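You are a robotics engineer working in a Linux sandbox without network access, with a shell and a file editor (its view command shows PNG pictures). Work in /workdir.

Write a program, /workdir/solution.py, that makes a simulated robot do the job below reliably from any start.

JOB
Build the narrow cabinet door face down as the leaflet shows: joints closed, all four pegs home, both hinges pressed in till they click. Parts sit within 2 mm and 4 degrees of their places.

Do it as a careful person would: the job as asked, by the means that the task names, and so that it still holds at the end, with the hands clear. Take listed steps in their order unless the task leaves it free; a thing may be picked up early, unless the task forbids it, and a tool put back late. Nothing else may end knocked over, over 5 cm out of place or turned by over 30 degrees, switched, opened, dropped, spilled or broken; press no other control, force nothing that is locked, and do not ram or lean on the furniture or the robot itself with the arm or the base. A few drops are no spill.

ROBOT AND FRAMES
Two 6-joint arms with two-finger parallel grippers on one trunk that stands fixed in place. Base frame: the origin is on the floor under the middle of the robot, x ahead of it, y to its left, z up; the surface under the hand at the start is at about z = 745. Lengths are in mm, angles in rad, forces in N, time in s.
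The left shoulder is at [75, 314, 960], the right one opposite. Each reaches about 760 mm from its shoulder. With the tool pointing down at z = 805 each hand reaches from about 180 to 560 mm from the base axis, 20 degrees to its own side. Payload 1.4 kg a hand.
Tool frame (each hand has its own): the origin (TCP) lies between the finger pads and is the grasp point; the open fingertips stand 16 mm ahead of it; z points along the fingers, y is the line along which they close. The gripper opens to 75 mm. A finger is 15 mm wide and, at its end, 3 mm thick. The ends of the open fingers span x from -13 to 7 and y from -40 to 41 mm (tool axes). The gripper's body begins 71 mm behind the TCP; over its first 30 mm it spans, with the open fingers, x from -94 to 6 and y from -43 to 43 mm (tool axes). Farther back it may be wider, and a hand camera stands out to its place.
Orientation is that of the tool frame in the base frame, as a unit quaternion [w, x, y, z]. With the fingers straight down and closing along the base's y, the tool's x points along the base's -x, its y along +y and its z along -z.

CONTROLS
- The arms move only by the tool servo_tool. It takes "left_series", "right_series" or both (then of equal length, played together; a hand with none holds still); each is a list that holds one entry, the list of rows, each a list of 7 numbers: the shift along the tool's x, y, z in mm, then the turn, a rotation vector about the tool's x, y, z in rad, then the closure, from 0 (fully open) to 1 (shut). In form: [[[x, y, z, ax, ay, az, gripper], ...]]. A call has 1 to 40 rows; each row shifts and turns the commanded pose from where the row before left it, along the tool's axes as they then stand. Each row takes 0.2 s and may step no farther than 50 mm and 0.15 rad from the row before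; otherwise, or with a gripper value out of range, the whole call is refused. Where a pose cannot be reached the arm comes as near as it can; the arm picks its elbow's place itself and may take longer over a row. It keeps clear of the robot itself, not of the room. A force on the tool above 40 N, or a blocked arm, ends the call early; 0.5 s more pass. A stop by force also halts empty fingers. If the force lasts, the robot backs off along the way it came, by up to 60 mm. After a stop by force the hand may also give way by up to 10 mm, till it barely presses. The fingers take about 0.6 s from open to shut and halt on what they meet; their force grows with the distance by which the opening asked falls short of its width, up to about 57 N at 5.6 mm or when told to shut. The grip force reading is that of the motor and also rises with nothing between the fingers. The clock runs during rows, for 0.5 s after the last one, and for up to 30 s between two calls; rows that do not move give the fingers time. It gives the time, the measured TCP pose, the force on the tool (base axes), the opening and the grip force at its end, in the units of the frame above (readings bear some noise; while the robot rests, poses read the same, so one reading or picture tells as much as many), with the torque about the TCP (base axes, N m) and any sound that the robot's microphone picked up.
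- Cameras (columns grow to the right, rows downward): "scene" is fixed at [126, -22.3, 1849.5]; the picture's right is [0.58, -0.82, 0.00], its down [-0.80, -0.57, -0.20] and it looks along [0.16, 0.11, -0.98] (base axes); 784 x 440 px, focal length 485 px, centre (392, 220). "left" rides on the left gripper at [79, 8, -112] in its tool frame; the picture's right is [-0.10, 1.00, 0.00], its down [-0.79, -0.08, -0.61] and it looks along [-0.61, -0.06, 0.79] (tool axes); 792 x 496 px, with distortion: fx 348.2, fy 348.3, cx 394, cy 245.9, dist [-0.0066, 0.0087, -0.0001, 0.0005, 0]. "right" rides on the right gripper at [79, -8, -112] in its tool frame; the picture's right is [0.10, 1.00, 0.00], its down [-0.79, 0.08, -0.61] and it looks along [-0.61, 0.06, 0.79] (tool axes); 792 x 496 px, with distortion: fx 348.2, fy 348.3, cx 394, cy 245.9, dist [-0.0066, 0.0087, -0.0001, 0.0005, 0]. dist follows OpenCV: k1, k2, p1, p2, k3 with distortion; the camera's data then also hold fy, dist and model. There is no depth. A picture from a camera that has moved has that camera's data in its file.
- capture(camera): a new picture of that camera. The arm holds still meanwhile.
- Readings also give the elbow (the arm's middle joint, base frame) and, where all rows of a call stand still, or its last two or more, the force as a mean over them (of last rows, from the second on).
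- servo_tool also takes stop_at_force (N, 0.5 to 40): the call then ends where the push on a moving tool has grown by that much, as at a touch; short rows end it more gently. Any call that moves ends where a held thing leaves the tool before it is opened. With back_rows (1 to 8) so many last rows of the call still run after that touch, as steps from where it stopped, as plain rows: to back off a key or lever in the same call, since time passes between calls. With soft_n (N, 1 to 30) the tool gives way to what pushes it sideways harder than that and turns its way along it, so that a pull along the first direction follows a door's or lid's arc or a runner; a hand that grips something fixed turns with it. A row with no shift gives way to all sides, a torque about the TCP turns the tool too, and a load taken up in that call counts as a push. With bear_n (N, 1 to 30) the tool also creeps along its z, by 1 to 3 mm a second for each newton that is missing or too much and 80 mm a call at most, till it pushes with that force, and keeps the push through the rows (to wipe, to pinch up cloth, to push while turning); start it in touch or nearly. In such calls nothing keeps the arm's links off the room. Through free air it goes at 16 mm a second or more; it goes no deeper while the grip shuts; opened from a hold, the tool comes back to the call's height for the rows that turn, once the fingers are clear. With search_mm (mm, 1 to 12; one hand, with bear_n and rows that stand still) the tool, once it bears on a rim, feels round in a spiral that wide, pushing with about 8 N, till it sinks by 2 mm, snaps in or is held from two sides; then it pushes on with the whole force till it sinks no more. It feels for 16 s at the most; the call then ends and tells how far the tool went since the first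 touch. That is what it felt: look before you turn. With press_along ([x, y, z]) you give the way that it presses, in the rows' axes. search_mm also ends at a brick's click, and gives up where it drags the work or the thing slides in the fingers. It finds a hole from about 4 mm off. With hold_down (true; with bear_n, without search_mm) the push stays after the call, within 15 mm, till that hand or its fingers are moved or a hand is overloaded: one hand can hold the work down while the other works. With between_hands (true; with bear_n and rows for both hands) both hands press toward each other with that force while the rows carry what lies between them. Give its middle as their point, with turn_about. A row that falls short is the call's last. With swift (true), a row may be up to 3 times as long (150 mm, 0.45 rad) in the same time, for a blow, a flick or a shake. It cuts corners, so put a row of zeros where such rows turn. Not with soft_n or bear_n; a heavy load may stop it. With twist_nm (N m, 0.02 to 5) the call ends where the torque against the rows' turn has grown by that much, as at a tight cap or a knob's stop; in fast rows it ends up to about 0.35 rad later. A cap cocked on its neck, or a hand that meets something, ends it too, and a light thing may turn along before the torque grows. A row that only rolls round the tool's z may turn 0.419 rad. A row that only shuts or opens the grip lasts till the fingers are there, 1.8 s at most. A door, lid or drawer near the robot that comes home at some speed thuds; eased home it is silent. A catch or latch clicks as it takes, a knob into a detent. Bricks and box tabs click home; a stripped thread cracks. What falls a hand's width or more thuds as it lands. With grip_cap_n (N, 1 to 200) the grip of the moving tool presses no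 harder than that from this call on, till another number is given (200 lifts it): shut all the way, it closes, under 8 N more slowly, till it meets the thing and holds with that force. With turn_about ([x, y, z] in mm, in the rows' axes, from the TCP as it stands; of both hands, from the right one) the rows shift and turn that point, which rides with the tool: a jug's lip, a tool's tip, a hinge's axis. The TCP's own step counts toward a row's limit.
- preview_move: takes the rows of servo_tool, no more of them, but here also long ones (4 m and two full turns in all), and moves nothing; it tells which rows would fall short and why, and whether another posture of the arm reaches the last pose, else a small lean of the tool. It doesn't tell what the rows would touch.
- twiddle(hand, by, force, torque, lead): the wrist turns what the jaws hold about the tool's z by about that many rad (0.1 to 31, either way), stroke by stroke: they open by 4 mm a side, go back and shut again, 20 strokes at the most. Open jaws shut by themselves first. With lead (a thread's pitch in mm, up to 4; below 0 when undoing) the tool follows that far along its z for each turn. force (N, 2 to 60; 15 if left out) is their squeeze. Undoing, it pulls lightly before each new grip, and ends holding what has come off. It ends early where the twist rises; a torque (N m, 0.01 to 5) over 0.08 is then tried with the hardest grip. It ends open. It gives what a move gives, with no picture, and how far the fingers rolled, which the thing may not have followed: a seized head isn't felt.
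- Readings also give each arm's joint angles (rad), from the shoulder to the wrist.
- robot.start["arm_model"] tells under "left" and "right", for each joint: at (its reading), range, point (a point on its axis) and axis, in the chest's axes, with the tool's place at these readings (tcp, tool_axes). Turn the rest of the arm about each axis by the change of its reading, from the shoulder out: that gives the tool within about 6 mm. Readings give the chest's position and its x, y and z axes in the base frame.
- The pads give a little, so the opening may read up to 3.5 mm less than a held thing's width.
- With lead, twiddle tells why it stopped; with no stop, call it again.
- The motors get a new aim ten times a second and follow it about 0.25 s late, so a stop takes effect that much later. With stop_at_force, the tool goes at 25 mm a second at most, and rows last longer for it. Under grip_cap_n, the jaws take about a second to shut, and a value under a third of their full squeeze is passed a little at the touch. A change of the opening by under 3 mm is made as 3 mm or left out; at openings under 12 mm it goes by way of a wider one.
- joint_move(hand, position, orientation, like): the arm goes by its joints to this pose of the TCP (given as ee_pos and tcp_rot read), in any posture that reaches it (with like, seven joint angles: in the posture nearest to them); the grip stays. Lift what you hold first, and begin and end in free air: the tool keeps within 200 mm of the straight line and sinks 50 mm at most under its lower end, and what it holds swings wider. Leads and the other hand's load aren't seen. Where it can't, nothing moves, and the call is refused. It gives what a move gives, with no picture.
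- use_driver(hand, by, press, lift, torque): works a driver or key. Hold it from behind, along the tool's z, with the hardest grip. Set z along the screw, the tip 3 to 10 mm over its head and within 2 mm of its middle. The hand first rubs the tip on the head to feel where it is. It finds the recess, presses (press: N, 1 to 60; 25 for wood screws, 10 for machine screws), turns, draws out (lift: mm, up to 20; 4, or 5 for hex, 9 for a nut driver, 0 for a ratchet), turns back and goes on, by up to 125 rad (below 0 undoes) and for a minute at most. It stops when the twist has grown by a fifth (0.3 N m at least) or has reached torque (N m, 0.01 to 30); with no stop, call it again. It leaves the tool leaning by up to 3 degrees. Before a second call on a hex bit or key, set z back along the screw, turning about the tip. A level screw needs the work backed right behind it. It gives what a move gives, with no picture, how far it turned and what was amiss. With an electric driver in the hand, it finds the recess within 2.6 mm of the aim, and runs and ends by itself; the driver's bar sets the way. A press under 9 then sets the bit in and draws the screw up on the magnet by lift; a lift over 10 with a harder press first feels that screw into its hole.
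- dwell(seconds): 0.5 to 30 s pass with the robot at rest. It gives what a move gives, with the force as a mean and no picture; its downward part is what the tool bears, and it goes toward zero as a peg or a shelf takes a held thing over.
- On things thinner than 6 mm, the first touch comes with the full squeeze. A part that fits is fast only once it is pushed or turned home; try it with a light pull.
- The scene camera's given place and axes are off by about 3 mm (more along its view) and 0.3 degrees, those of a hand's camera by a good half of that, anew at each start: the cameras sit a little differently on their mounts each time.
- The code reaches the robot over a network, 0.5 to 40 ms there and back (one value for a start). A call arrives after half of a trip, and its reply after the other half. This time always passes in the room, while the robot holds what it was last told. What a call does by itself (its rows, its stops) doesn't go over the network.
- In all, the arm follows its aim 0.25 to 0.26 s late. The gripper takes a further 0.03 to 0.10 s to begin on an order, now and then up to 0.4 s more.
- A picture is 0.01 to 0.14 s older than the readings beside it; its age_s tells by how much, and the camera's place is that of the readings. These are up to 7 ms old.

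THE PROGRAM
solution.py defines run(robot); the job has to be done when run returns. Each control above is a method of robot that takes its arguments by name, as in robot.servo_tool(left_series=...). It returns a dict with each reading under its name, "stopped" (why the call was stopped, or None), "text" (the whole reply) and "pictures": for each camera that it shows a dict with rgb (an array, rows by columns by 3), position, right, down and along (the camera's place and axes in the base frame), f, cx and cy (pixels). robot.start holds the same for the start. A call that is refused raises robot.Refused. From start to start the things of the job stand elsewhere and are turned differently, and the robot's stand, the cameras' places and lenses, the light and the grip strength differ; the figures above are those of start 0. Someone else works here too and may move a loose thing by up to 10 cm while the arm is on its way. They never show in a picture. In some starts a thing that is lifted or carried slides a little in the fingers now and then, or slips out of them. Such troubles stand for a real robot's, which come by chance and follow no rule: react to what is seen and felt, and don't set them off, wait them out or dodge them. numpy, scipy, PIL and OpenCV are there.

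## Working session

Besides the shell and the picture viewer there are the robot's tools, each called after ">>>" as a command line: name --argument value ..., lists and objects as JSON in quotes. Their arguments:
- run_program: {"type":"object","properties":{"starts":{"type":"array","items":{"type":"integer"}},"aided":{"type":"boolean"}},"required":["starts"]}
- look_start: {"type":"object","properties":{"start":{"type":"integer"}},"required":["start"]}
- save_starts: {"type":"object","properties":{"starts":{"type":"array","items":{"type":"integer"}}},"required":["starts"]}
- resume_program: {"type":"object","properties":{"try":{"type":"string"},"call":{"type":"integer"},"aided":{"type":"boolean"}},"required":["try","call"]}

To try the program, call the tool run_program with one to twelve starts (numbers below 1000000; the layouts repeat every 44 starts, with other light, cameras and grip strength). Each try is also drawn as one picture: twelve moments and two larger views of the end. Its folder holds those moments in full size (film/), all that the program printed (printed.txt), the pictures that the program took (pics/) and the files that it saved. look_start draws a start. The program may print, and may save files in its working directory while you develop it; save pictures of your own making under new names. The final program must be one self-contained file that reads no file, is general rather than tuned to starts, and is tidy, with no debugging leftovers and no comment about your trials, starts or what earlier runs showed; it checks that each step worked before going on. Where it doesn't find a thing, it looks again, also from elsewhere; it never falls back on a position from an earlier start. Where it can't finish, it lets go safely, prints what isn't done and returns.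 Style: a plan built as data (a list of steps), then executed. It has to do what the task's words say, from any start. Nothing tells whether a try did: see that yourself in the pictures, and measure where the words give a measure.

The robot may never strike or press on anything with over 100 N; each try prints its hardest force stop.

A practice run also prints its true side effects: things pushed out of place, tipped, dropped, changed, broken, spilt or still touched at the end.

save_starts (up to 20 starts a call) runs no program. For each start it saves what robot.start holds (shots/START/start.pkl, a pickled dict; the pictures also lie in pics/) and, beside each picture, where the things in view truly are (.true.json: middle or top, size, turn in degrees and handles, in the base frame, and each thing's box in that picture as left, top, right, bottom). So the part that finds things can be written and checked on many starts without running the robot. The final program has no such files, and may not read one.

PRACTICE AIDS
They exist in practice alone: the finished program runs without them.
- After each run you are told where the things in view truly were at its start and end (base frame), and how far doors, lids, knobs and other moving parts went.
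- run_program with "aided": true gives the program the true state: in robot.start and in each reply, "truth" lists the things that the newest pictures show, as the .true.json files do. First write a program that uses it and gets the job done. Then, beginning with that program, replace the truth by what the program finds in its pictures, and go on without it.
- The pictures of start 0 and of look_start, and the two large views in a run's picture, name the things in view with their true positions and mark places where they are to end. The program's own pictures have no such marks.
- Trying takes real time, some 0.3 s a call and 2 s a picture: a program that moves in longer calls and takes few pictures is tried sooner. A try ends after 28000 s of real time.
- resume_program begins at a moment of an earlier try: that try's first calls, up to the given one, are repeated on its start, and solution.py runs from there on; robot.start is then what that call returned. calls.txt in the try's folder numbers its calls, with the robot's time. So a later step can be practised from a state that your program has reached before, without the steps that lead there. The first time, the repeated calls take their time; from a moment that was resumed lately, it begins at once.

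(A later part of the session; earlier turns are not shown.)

View /workdir/v/a.png

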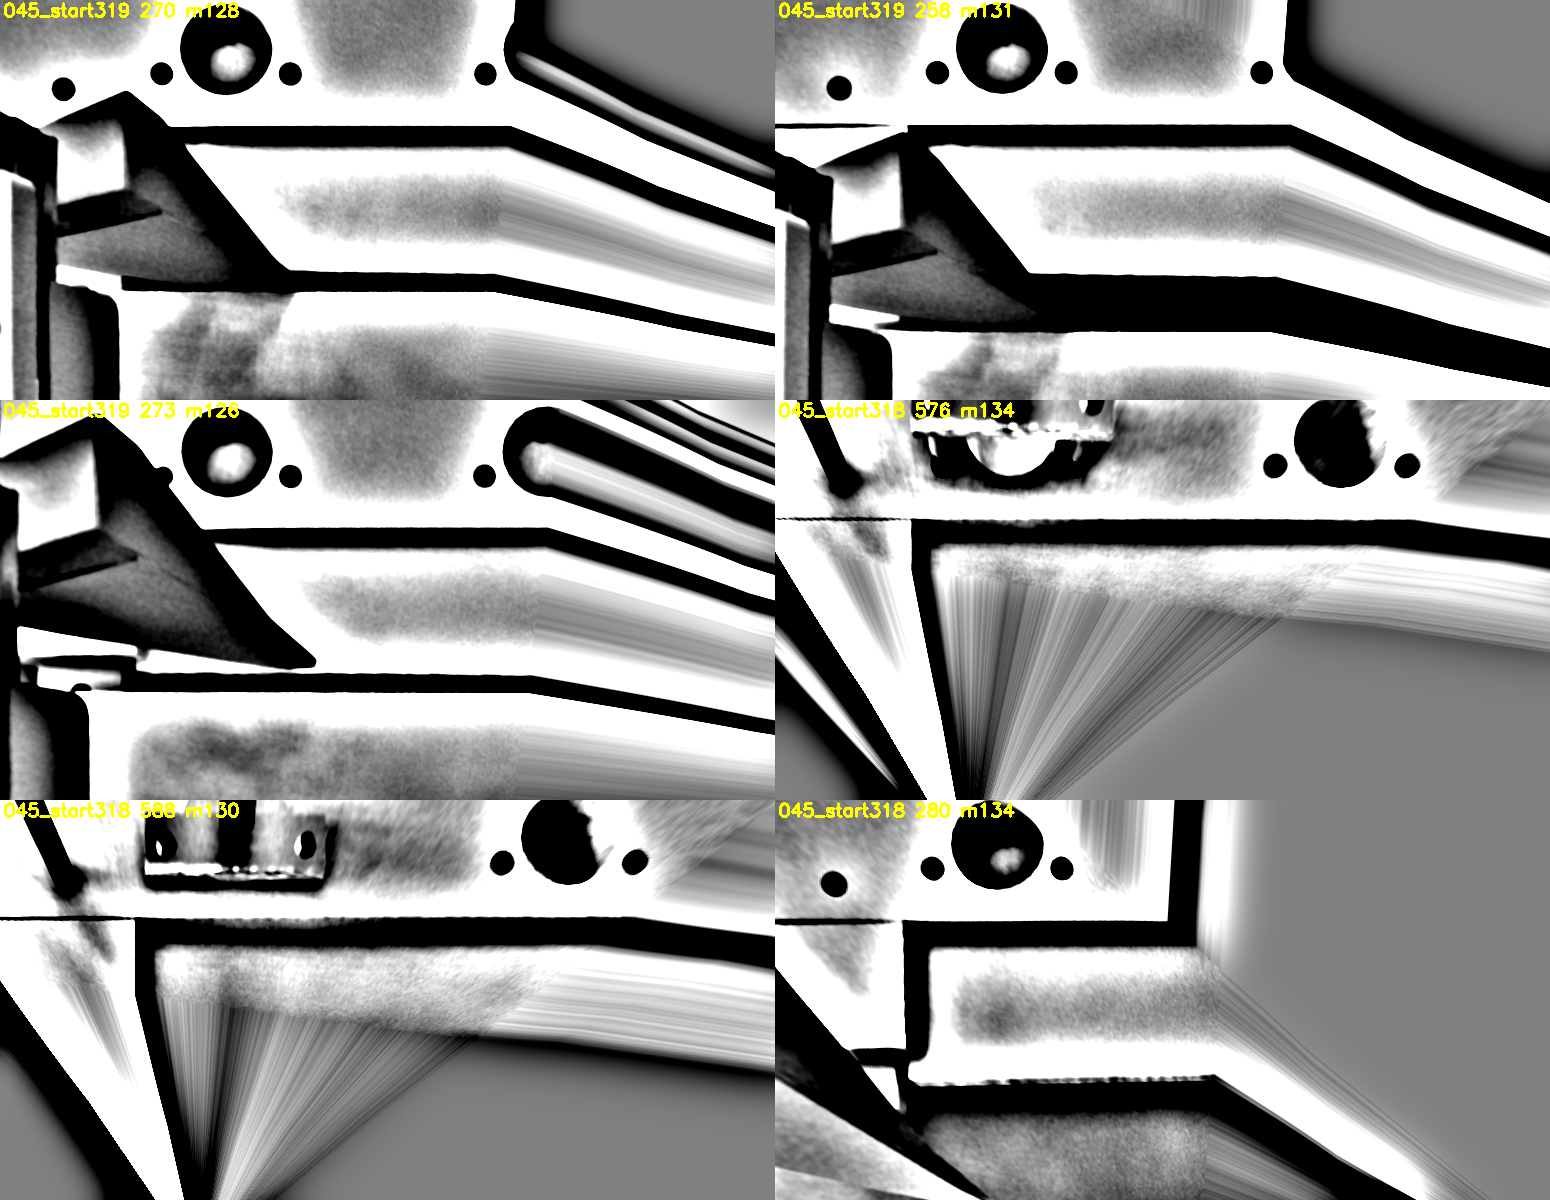

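```bash
cd /workdir && ls && wc -l src/*.py && cat cfg.py && cat src/p9_job.py
```

```text
__pycache__
build.py
cfg.py
dev.py
devrun.py
ed.py
jl.py
kin.py
mk_hinge.py
mont.py
multi.py
nt.sh
off.py
old
pg.py
pics
replay.py
runs
shapes.py
shots
show.py
solution.py
src
start0
stops.py
stub.py
t.py
t2.py
t_c.py
t_cap.py
t_close.py
t_cov.py
t_dims.py
t_drop.py
t_ends.py
t_fing.py
t_flip.py
t_force.py
t_fric.py
t_fric2.py
t_fric3.py
t_fric4.py
t_gauge.py
t_groove.py
t_hinge.py
t_hunt.py
t_hunt3.py
t_len.py
t_lying.py
t_margin.py
t_n3.py
t_ng.py
t_noise.py
t_noise2.py
t_oor.py
t_peg.py
t_peg2.py
t_peg3.py
t_pegs.py
t_pegslid.py
t_pegslid2.py
t_pegslid3.py
t_pegv.py
t_plan.py
t_prop.py
t_push.py
t_roll.py
t_room.py
t_route.py
t_slid.py
t_survey.py
t_turn.py
t_zoom.py
tr.py
truth.py
tt.py
two.sh
v
vis.py
   172 src/p1_geometry.py
   184 src/p2_shapes.py
   228 src/p3_vision.py
   142 src/p4_chart.py
   252 src/p5_arm.py
   603 src/p6_shop.py
    60 src/p7_parts.py
   396 src/p8_hands.py
   513 src/p9_job.py
  2550 total
CKPT=None; STEPS=range(12)
import numpy as np, devrun
def setup(J):
    """practice only: lets go of things in mid carry, to exercise the recovery"""
    tap=J.robot; tap.limit=2200
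    rng=np.random.default_rng(int(abs(tap.start['right_ee_pos'][0]*1000+tap.start['left_ee_pos'][1]*10))+SEED); done={}
    cross=type(J).cross; armed=[None]
    def cross_(self,arm,*a,**k):
        t=arm.load
        armed[0]=arm if t and not t.joined and done.get(t,0)<2 and sum(done.values())<7 and rng.random()<P[t.name] else None
        try: return cross(self,arm,*a,**k)
        finally: armed[0]=None
    type(J).cross=cross_
    real=tap.r
    class R:
        start=real.start; Refused=real.Refused
        def __getattr__(s,n): return getattr(real,n)
        def servo_tool(s,**k):
            arm=armed[0]; key=arm and arm.hand+'_series'
            if not arm or key not in k or len(k[key][0])<7: return real.servo_tool(**k)
            armed[0]=None; done[arm.load]=done.get(arm.load,0)+1
            rows=k[key][0]; i=int(rng.integers(1,len(rows)-3)); c=max(0,1-(arm.opening+8)/75)
            note('DROP',arm.load.name,i,len(rows))
            real.servo_tool(**{key:[rows[:i]+[r[:6]+[c] for r in rows[i:i+3]]+[[0.]*6+[c]]*2]})
            r=dict(real.servo_tool(**{key:[[[0.]*6+[1.]]*4]})); r['stopped']='injected: the held thing left the tool'; return r
    tap.r=R()
SEED=3
P={'rail':.05,'panel':.05,'plain stile':.05,'bored stile':.3,'hinge':.15,'peg':.4}
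from p8_hands import *
# ---------------------------------------------------------------- the job

MOST_TRIES = 12
PANEL_PLAY = 2.0
PUSHED = variances(5, 2, 0.1, 0.001, 0.001, 0.02)
HOPS = ((0, 0), (-1.2, 0), (0, 0), (1.2, 0), (-0.5, 1.2), (-0.5, -1.2), (-2.5, 0), (2.5, 0))
IN_HOLE = variances(0.6, 0.6, 1, 0.02, 0.02, 0.001)


class Job(Hands):
    def __init__(self, robot):
        super().__init__(robot, door_parts())
        self.bored, self.plain, self.panel = self.things[:3]
        self.rails, self.hinges, self.pegs = self.things[3:5], self.things[5:7], self.things[7:]
        self.views, self.passed, self.tries, self.left = [], set(), collections.Counter(), []
        self.stands, self.frame_y, self.panel_range = collections.deque(AROUND), None, np.array([-PANEL_PLAY, PANEL_PLAY])

    def on_bench(self, x, y, z=10.0):
        return apply(self.bench.T, (x, y, z))

    def first_look(self, arm):
        """Looks for the bored stile from high above, before anything is known of the arm's errors."""
        side = SIDE[arm.hand]
        guesses = [at(x, y, BOARD_Z, yaw) for x in (440, 500, 560, 620) for y in (-80, 50, 180) for yaw in (-0.08, 0, 0.08)]
        for x, y, z, pitch in ((370, 40 + 90 * side, 940, -25), (340, 40 + 30 * side, 980, -12), (420, 40 + 150 * side, 970, -32)):
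            self.travel(arm, inverse(arm.hand, pose(ry(pitch * DEG) @ DOWN, (x, y, z))))
            view = self.picture(arm)
            fit = locate(view, BORED_STILE, guesses, variances(60, 60, 40, 0.12, 0.12, 0.12), 90, (), 12)
            fit = refine(view, BORED_STILE, fit.T, fit.T, variances(60, 60, 40, 0.12, 0.12, 0.12), (), (12, 8, 5, 3, 2, 2))
            if fit.score < 0.65 or fit.shown < 0.5:
                continue
            if not self.bored.known:
                self.chart.put(self.bored, at(*fit.T[:2, 3], BOARD_Z, yaw_of(fit.T)), FLAT + variances(60, 60, 0, 0, 0, 0))
                self.chart.tie(self.bench, self.bored, variances(1, 1, 0.05, 0.0003, 0.0003, 0.003))
                self.bored.known = self.bench.known = True
            self.chart.update(view, self.bored, fit)
            self.measure(view, self.bench)
            return
        raise Setback('the bored stile is not to be seen')

    def calibrate(self, hand):
        arm = self.arms[hand == 'left']
        side = SIDE[hand]
        self.first_look(arm)
        views = []
        for y, distance, toward in ((40, 300, (-0.5, -0.4, 0.8)), (100, 260, (-0.4, 0.5, 0.8)), (0, 240, (-0.8, 0.2, 0.55))):
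            views.append(self.look_at(self.on_bench(0, y * side), distance, arms=[arm], toward=unit(np.array(toward) * (1, side, 1)), unlike=views))
        spots = {'left': ((-190, 120), (-190, 340), (0, 360)), 'right': ((-190, -130), (-190, -300), (-50, -290))}[hand]
        for x, y in spots:
            self.views.append(self.look_at(self.on_bench(x, y), 330, arms=[arm], toward=unit(np.array([-0.3, 0, 1.0]))))

    def survey(self):
        for hand in ('right', 'left'):
            self.calibrate(hand)
        for peg, (x, y) in zip(self.pegs, PEG_STORE):
            self.chart.tie(peg, self.bench, variances(1, 1, 0.3, 0.01, 0.01, 0.001), at(x, y))
            peg.known, peg.missed, peg.sure = True, False, True
        for thing in [self.panel, self.plain] + self.rails + self.hinges:
            self.spot(self.views, thing)
        self.views = []

    def refresh(self):
        """Finds what has gone missing; nothing is fitted while a thing that was seen before lies nobody knows where."""
        for thing in self.things:
            if thing.missed and not thing.seat and not self.find(thing) and thing.sure:
                thing.missed = True
                self.tries[self.left[0]] += 3
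                raise Setback('the %s is lost' % thing.name)

    def loose(self, things):
        """Those of the things that are still to be fitted; if none of them has been found, they are sought anew."""
        things = [thing for thing in things if not thing.joined]
        found = [thing for thing in things if thing.known] or [thing for thing in things[:1] if self.find(thing)]
        if not found:
            self.tries[self.left[0]] += 3
            raise Setback('the %s is not to be found' % things[0].name)
        return found

    def choice(self, things, seat, reach):
        """The one of several like things that has entered this joint, or else one that lies in its way, or else the loose ones."""
        def near(some, reach):
            return [thing for thing in some if np.linalg.norm(self.off(thing, seat)[:2]) < reach]

        entered = near([thing for thing in things if thing.joined], reach)
        return entered or near(self.loose(things), reach + 35) or self.loose(things)

    def in_door(self, T):
        return inv(self.bored.T) @ T

    def stir(self):
        """Allows for the door having been pushed, and its parts against each other."""
        parts = [self.bored] + [thing for thing in self.resting() if thing.joined and not thing.seat]
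        self.chart.jolt(parts, STIRRED)
        for thing in parts:
            self.chart.loosen(thing, STIRRED / 9)

    def review(self, thing):
        """Looks at a thing from above after it was pushed."""
        thing.missed = thing not in self.inspect(thing, 200).seen

    def report(self):
        note('door', *['%s %s %.1f;' % (t.name[:3], self.in_door(t.T)[:3, 3].round(1), yaw_of(self.in_door(t.T)) / DEG) for t in self.things if t.joined and not t.seat], 'stile', (inv(self.bench.T) @ self.bored.T)[:3, 3].round(1))

    def make_room(self, xs, ys, *but):
        zone = Body([box(xs, ys, (0, 80))], 10)
        for thing in self.resting(self.bored, *but):
            if not thing.joined and clearance(thing.shape, thing.T, zone, self.bench.T, 1) < 0:
                self.move_aside(thing, (DOOR_ZONE, zone))

    @staticmethod
    def off(thing, seat):
        """How far a thing lies from a seat, along the axes of the seat's base."""
        return gap(seat.offset, inv(seat.base.T) @ thing.T)

    def miss(self, things, seats, *tolerance):
        """How many tolerances the best placed of the things lies from the nearest of the seats."""
        return min([np.inf] + [abs(self.off(thing, seat) / tolerance).max() for thing in things if thing.known for seat in seats])

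    # ---- the bored stile

    def bored_miss(self):
        if self.panel.seat:
            return 0.0
        return self.miss([self.bored], [Place(self.bench, at(x=2))], 7, 12, 3, 0.05, 0.05, 0.035)

    def lay_bored(self):
        self.make_room((-62, 30), (-168, 168))
        if self.miss(self.loose([self.bored]), [Place(self.bench, at(x=-12))], 18, 11, 3, 0.05, 0.05, 0.12) > 1:
            arm, (place,) = self.fetch([self.bored], [[Place(self.bench, at(x=-12))]])
            self.set_down(arm, place, place)
        x = (inv(self.bench.T) @ self.bored.T)[0, 3]
        self.push(Place(self.bench, at(x - 26)), 19, 8 - x, 5)
        self.chart.tie(self.bored, self.bench, PUSHED, at(x=5))
        self.review(self.bored)

    # ---- the rails

    def rail_seat(self, side):
        return Place(self.bored, at(-50, 124 * side, 0, np.pi * (side < 0)))

    def rail_miss(self, side):
        return self.miss(self.rails, [self.rail_seat(side)], 1.6, 1.5, 2, 0.05, 0.05, 0.035)

    def fit_rail(self, side):
        seat = self.rail_seat(side)
        rail = min(self.choice(self.rails, seat, 60), key=lambda rail: np.linalg.norm(self.off(rail, seat)[:2]))
        before, tip = seat.moved(-32, -2 * side), (52 * side, 0, 9.5)
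        if not rail.joined:
            self.make_room((-145, -26), (80 * side, 168 * side), rail)
        views = []
        while rail.facing < 1.2 and not rail.joined and len(views) < 4:
            side_on = rail.T[:3, 1] * (-1) ** len(views) * -np.sign(rail.T[0, 1] + 1e-9)
            views.append(self.inspect(rail, 170, side_on + UP, views))
        arm, _ = self.fetch([rail], [[seat] if rail.joined else [before, seat]])
        if not rail.joined:
            self.lower(arm, before)
            self.steer(arm, before.moved(z=1.2), tip, (1.5, 0.7, 0.7, 0.012, 0.012, 0.01))
        rail.joined, ahead = True, self.bored.T[:3, 0]
        for outward in (0.3, 0.9, -0.4, 1.6):
            if self.off(rail, seat)[0] < -18:
                arm.straight(self.tool_for(arm, seat.moved(-25, self.off(rail, seat)[1])), 3.0, free=False, pace=4.0)
                self.stir()
                self.steer(arm, seat.moved(-25, outward * side), tip, (1.5, 0.5, 1.2, 0.015, 0.015, 0.012), free=False)
            self.shove(arm, self.tool_for(arm, seat.moved(7, outward * side)), ahead, 5, apply(arm.hold, tip))
            arm.ease(ahead)
            self.stir()
            self.check_load(arm)
            note('depth', self.off(rail, seat))
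            if self.off(rail, seat)[0] > -3:
                break
        self.let_go(arm, WIDE)
        self.report()
        tell('rail', 'bored')

    # ---- the panel

    def panel_seats(self):
        return [Place(self.bored, at(-50, 0, 0, yaw)) for yaw in (0, np.pi)]

    def panel_miss(self):
        return self.miss([self.panel], self.panel_seats(), 2.5, 15, 2, 0.05, 0.05, 0.03)

    def enter_panel(self):
        self.make_room((-162, -26), (-112, 112), self.panel)
        goals = [[seat.moved(-60), seat.moved(-22)] for seat in self.panel_seats()]
        arm, (before, inside) = self.fetch([self.panel] if self.panel.joined else self.loose([self.panel]), goals)
        if self.panel.joined:
            arm.straight(self.tool_for(arm, before.moved(z=0.5)), 4.0, free=False, pace=6.0)
        else:
            self.lower(arm, before)
        self.steer(arm, before.moved(z=1.2), (0, 0, 9), (1.5, 0.7, 0.7, 0.004, 0.012, 0.008))
        ahead = self.bored.T[:3, 0]
        arm.straight(self.tool_for(arm, before.moved(z=-0.5)), free=False)
        self.panel.joined = True
        self.shove(arm, self.tool_for(arm, inside.moved(z=-0.5)), ahead, 3, arm.hold[:3, 3], enough=2, play=2.2)
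        arm.ease(ahead)
        self.stir()
        self.let_go(arm, 6)
        self.report()
        tell('rail', 'bored', 'panel')

    def lagging_end(self, thing):
        """The x of that end of a long part which is farther from the fence, and its side."""
        ends = apply(self.in_door(thing.T), np.outer((-0.83, 0.83), (0, thing.shape.high[1], 0)))
        x, y, _ = min(ends, key=lambda end: end[0])
        return x, np.sign(y)

    def has_entered(self, thing, x):
        return thing.joined and not thing.missed and self.lagging_end(thing)[0] > x

    def is_stuck(self):
        """Whether pushing has been tried so often that the part had better be drawn out and entered anew."""
        return self.tries[self.left[0]] % 4 == 0 and not any(peg.joined for peg in self.pegs)

    def push_home(self, thing, x, beyond, most):
        """Pushes a part that has entered its joints on to x, and beyond that if the door gives way."""
        T, (half, _, height) = self.in_door(thing.T), thing.shape.high
        self.push(Place(self.bored, at(T[0, 3] - half, T[1, 3])), height, x - T[0, 3] + beyond, most)
        self.chart.tie(thing, self.bored, PUSHED, at(x, np.clip(T[1, 3], -2, 2), 0, np.pi * (T[0, 0] < 0)))
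        self.stir()
        self.review(thing)
        self.report()
        tell('rail', 'stile', 'panel')

    def fit_panel(self):
        if not self.has_entered(self.panel, -85) or self.is_stuck() and not self.plain.joined:
            self.enter_panel()
        if self.has_entered(self.panel, -85):
            self.push_home(self.panel, -50, 0.3, 4)

    # ---- the plain stile

    def plain_seat(self):
        return Place(self.bored, at(-100, 0, 0, np.pi))

    def plain_miss(self):
        return self.miss([self.plain], [self.plain_seat()], 1.4, 2, 2, 0.05, 0.05, 0.01)

    def tips(self):
        """The y of the rails' free tenons, the right one first."""
        return np.sort([apply(T, (-52 * np.sign(T[0, 0]), 0, 0))[1] for T in (self.in_door(rail.T) for rail in self.rails)])

    def enter_plain(self):
        """Sets the plain stile on both tenons, or else leaves it loose in front of them.

        A tenon that lies too far outward butts on the stile's edge, one too far inward on the floor of its groove.
        """
        self.make_room((-182, -74), (-160, 160), self.plain)
        goal = [self.plain_seat().moved(x) for x in (-32, -22)]
        arm, _ = self.fetch([self.plain] if self.plain.joined else self.loose([self.plain]), [goal])
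        if self.plain.joined:
            arm.straight(self.tool_for(arm, goal[0].moved(z=0.5)), 4.0, free=False, pace=6.0)
        else:
            self.lower(arm, goal[0])
        note('tips', self.tips())
        before, inside = (place.moved(y=self.tips().mean()) for place in goal)
        self.steer(arm, before.moved(z=1.2), (0, 0, 9), (1.5, 0.4, 0.7, 0.005, 0.012, 0.005))
        ahead = self.bored.T[:3, 0]
        self.plain.joined, aside, step = True, 0.0, 0.0
        for _ in range(6):
            arm.settle(self.tool_for(arm, before.moved(2, aside, 0.3)), (1.5, 0.4, 0.8, 0.006, 0.015, 0.006), arm.hold[:3, 3], free=False)
            self.shove(arm, self.tool_for(arm, inside.moved(6, aside, -0.6)), ahead, 4, arm.hold[:3, 3], enough=1)
            arm.ease(ahead)
            self.stir()
            self.check_load(arm)
            self.report()
            x, side = self.lagging_end(self.plain)
            if x > -119.5:
                return self.let_go(arm, 5, before.moved(self.in_door(self.plain.T)[0, 3] + 132))
            way = side if x < -124.5 else -side
            step = -0.6 * step if way * step < 0 else 1.5 * way
            aside += step
            note('aside', x, side, aside)
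        arm.straight(self.tool_for(arm, before.moved(-10, aside, 0.3)), 4.0, free=False, pace=6.0)
        self.plain.joined = False
        self.let_go(arm, 5)
        self.chart.loosen(self.plain, NUDGED)
        self.review(self.plain)

    def fit_plain(self):
        inner = self.rails + [self.panel]
        if not self.has_entered(self.plain, -119.5) or self.is_stuck():
            for thing in inner:
                if thing.seat:
                    self.chart.tie(thing, self.bored, STIRRED, thing.seat.offset)
                    thing.seat = None
            right, left = self.tips()
            if abs(left - right - 248) > (3.2, 1.5, 9)[self.tries[self.left[0]] % 3] and not self.plain.joined:
                self.fit_rail(1 if abs(left - 124) > abs(right + 124) else -1)
            self.enter_plain()
        if self.has_entered(self.plain, -120.5):
            for thing in inner:
                seats = self.panel_seats() if thing is self.panel else [self.rail_seat(side) for side in (1, -1)]
                thing.seat = min(seats, key=lambda seat: np.linalg.norm(self.off(thing, seat)))
            self.push_home(self.plain, -100, 8, 12)

    # ---- pegs and hinges

    def find_hole(self, arm, seat, rim, twist, hops):
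        """Sets the load's end into its hole, whose rim lies so high over the seat; tries around, most along the line of sight."""
        thing = arm.load
        note('hold', arm.hand, arm.hold[:3, 3], rotvec(arm.tool[:3, :3] @ DOWN) / DEG)
        self.lower(arm, seat.moved(z=rim + 1), 16)
        for far, aside in HOPS[:hops]:
            fall, sight = arm.fall(arm.hold[:3, 3]), unit((thing.T - arm.tool @ self.chart.mount[arm.hand])[:3, 3] * (1, 1, 0))
            hole = seat.moved(*(far * sight + aside * np.cross(UP, sight)) @ seat.base.T[:3, :3])
            over = hole.moved(*(rim * UP - 3 * fall) @ seat.base.T[:3, :3])
            self.steer(arm, over, (0, 0, 0), (0.35, 0.35, 1.2, 0.02, 0.02, twist), fall)
            note('over', self.off(thing, over), arm.hold[:3, 3], np.sqrt(np.diag(thing.slack))[:3])
            arm.stoop(self.off(thing, seat)[2] - rim + 3, arm.hold[:3, 3])
            note('stooped', self.off(thing, seat), arm.force)
            self.shove(arm, self.tool_for(arm, hole.moved(z=rim - 7)), -UP, 4, arm.hold[:3, 3], 2.5)
            arm.ease(-UP)
            self.check_load(arm)
            note('touch', self.off(thing, seat), arm.hold[:3, 3])
            if self.off(thing, seat)[2] < rim - 3:
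                thing.joined = True
                return
            arm.straight(raised(arm.tool, 3), free=False)
        raise Setback('the %s does not find its hole' % thing.name)

    def seated_miss(self, things, seat):
        return 0.0 if any(thing.seat and np.linalg.norm(self.off(thing, seat)[:3]) < 1 for thing in things) else np.inf

    def peg_seat(self, stile, side):
        return Place(self.bored, at(-12, 124 * side, 3)) if stile == 'bored' else Place(self.plain, at(-12, -124 * side, 3))

    def peg_miss(self, *hole):
        return self.seated_miss(self.pegs, self.peg_seat(*hole))

    def gauge_peg(self, peg, seat):
        """Looks how high a peg stands in its hole; one that is not there is lost."""
        views, places = [], [seat.moved(z=z) for z in range(0, 17, 2)]
        for side in (0, 0.5, -0.5):
            views.append(self.look_at(apply(seat.T, (0, 0, 30)), 190, toward=unit(np.array([-0.7, side, 1])), unlike=views))
            fits = [refine(views[-1], PEG, place.T, place.T, IN_HOLE, self.screens(views[-1], peg), (3, 2)) for place in places]
            fit = max(fits, key=lambda fit: fit.merit)
            height = gap(seat.T, fit.T)[2]
            note('gauged', height, np.array([fit.merit for fit in fits]))
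            tell('peg')
            if fit.merit > 0.72:
                peg.seat = seat.moved(z=height * (height > 1.5))
                return
        peg.T, peg.seat, peg.joined = peg.T, None, False
        self.make_sure(peg, False, 'is not in its hole')

    def press_peg(self, arm, seat):
        """Presses the held peg down its hole, drawing the stile toward the rail; returns how high it still stands."""
        for force in (7, 13, 19, 26):
            self.shove(arm, self.tool_for(arm, seat.moved(-0.8, 0, -3)), -UP, 4, arm.hold[:3, 3], 3.0)
            arm.press(force, arm.hold[:3, 3])
            arm.ease(-UP, 0)
            self.stir()
            self.check_load(arm)
            height = self.off(arm.load, seat)[2]
            note('pressed', force, self.off(arm.load, seat), arm.hold[:3, 3])
            if height < 1.5 or height > 7 and force > 7:
                break
        return height

    def fit_peg(self, *hole):
        seat = self.peg_seat(*hole)
        pegs, askew = self.choice(self.pegs, seat, 10), self.off(self.plain, self.plain_seat())
        if pegs[0].joined or 124 * abs(askew[5]) - askew[0] > 0.9:
            self.push_home(self.plain, -100, 8, 12)
        if pegs[0].joined:
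            self.gauge_peg(pegs[0], seat)
            if self.peg_miss(*hole) < 1:
                return
        low = 9 * all(tilt_of(peg.T) > 1 for peg in pegs)
        goals = [[Place(seat.base, seat.offset @ at(z=z, yaw=yaw * DEG)) for z in (20, low)] for yaw in range(0, 360, 360 if pegs[0].joined else 15)]
        arm, (over, _) = self.fetch(pegs, goals)
        peg, turned, height = arm.load, over.moved(z=-20), 8.0
        if not peg.joined:
            self.find_hole(arm, turned, 16, 0.05, 8)
        try:
            if not low or self.room(hand_body(arm.opening), self.tool_for(arm, turned), self.clutter(), 1) > 0:
                height = self.press_peg(arm, turned)
        finally:
            peg.seat = seat.moved(z=max(height, 2))
        self.let_go(arm, SNUG)
        self.gauge_peg(peg, seat)

    def hinge_seat(self, side):
        return Place(self.bored, at(3.5, 62 * side, 8))

    def hinge_miss(self, side):
        return self.seated_miss(self.hinges, self.hinge_seat(side))

    def fit_hinge(self, side):
        seat = self.hinge_seat(side)
        arm, _ = self.fetch(self.choice(self.hinges, seat, 15), [[seat.moved(z=15), seat]])
        hinge, arm.heard = arm.load, ''
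        if not hinge.joined:
            self.find_hole(arm, seat, 11, 0.012, 4)
        try:
            self.shove(arm, self.tool_for(arm, seat.moved(z=-2)), -UP, 4, arm.hold[:3, 3], 3.0)
            for force in (10, 16, 22, 27, 32, 37, 42):
                if not arm.clicked and -arm.force[2] < 34 and self.off(hinge, seat)[2] > -14:
                    arm.press(force, arm.hold[:3, 3])
                    note('press', force, self.off(hinge, seat), arm.force, arm.heard, arm.reply['stopped'])
        finally:
            hinge.seat = seat if arm.clicked else None
        arm.ease(-UP)
        self.stir()
        if not hinge.seat:
            self.check_load(arm)
            arm.straight(self.tool_for(arm, seat.moved(z=25)), 3.0, free=False, pace=6.0)
            hinge.joined = False
            raise Setback('the hinge does not click')
        self.let_go(arm, SNUG)
        tell('hinge', 'stile')

    # ---- centring the panel, which the closed frame hides

    def centre_miss(self):
        return abs(self.panel_range).max() / 1.1

    def gauge_frame(self):
        """Measures the frame's y on the bench, always from one place. The panel stays on the board till a rail drags it."""
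        self.stir()
        view = self.look_at(self.on_bench(-20, 195), 230, self.bored, arms=self.arms[1:], toward=unit(np.array(self.stands[0])))
        if self.bored not in view.seen or self.bench not in view.seen:
            self.stands.rotate(-1)
            self.frame_y, self.panel_range = None, np.array([-PANEL_PLAY, PANEL_PLAY])
            raise Setback('the door is not to be seen against the bench')
        y = apply(inv(self.bench.T) @ self.bored.T, (-50, 0, 0))[1]
        moved, self.frame_y = 0.0 if self.frame_y is None else y - self.frame_y, y
        self.panel_range = np.clip(self.panel_range - moved, -PANEL_PLAY, PANEL_PLAY)
        note('gauge', y, moved, self.panel_range, self.bench in view.seen)
        tell('stile', 'panel')
        return moved

    def centre_panel(self):
        """Slides the frame till the panel has to lie against one rail, then back by half of its play."""
        self.gauge_frame()
        lost = {1: 0.0, -1: 0.0}
        for _ in range(5):
            if self.centre_miss() > 1:
                doubt = np.ptp(self.panel_range)
                shift = self.panel_range.mean() if doubt < 1.2 else np.copysign(doubt + 0.5, -self.frame_y)
                way = int(np.sign(shift))
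                end = Place(self.bored, at(-50, -150 * way, 0, way * np.pi / 2))
                went = self.push(end, 19, abs(shift) + lost[way], 6, 0.15 if doubt < 1.2 else 0.5)
                self.bored.T, self.plain.T = (at(*end.T[:3, 0] * (went - lost[way])) @ T for T in (self.bored.T, self.plain.T))
                lost[way] = np.clip(went - way * self.gauge_frame(), -2, 3)
                note('slid', shift, went, lost)

    # ---- carrying out a plan

    def attempt(self, action, *args, recoveries=3):
        """Runs an action and returns whether it worked; after a setback, frees the hands."""
        try:
            action(*args)
            return True
        except Exception as trouble:
            print('Setback: %s' % trouble)
            note('SETBACK %s' % trouble, '' if isinstance(trouble, Setback) else 'CRASH ' + __import__('traceback').format_exc())
            height = 160 if isinstance(trouble, OutOfReach) else 90
        if recoveries:
            self.attempt(self.free_hands, height, recoveries=recoveries - 1)
        return False

    def undone(self, plan):
        """The steps from the first one that is not done; one that has passed its check is allowed more slack."""
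        for k, step in enumerate(plan):
            if step.miss(self, *step.args) > (3 if step in self.passed else 1):
                return plan[k:]
            if step not in self.passed: note('PASSED', step.name); checkpoint(step)
            self.passed.add(step)
        return []

    def advance(self, plan):
        self.tries[self.left[0]] += 1
        self.refresh()
        self.left = self.undone(plan)
        for step in self.left[:1]:
            if self.tries[step] < MOST_TRIES:
                note('STEP', step.name, self.tries[step], step.miss(self, *step.args))
                step.do(self, *step.args)

    def execute(self, plan):
        """Works at the first step that is not done, till all are done or one has failed too often; returns the rest."""
        self.left = plan
        if any(self.attempt(self.survey) for _ in range(3)):
            for _ in range(6 * len(plan)):
                if self.left and self.tries[self.left[0]] < MOST_TRIES:
                    self.attempt(self.advance, plan)
        for arm in self.arms:
            any(self.attempt(self.park, arm) for _ in range(2))
        return self.left


Step = collections.namedtuple('Step', 'name miss do args')

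PLAN = [Step('bored stile against the fence', Job.bored_miss, Job.lay_bored, ()),
        Step('left rail', Job.rail_miss, Job.fit_rail, (1,)),
        Step('right rail', Job.rail_miss, Job.fit_rail, (-1,)),
        Step('panel', Job.panel_miss, Job.fit_panel, ()),
        Step('plain stile', Job.plain_miss, Job.fit_plain, ()),
        Step('far left peg', Job.peg_miss, Job.fit_peg, ('bored', 1)),
        Step('far right peg', Job.peg_miss, Job.fit_peg, ('bored', -1)),
        Step('near right peg', Job.peg_miss, Job.fit_peg, ('plain', -1)),
        Step('near left peg', Job.peg_miss, Job.fit_peg, ('plain', 1)),
        Step('left hinge', Job.hinge_miss, Job.fit_hinge, (1,)),
        Step('right hinge', Job.hinge_miss, Job.fit_hinge, (-1,)),
        Step('panel centred', Job.centre_miss, Job.centre_panel, ())]


def run(robot):
    left = Job(robot).execute(PLAN)
    print('Not done: ' + ', '.join(step.name for step in left) if left else 'The door is built.')
```

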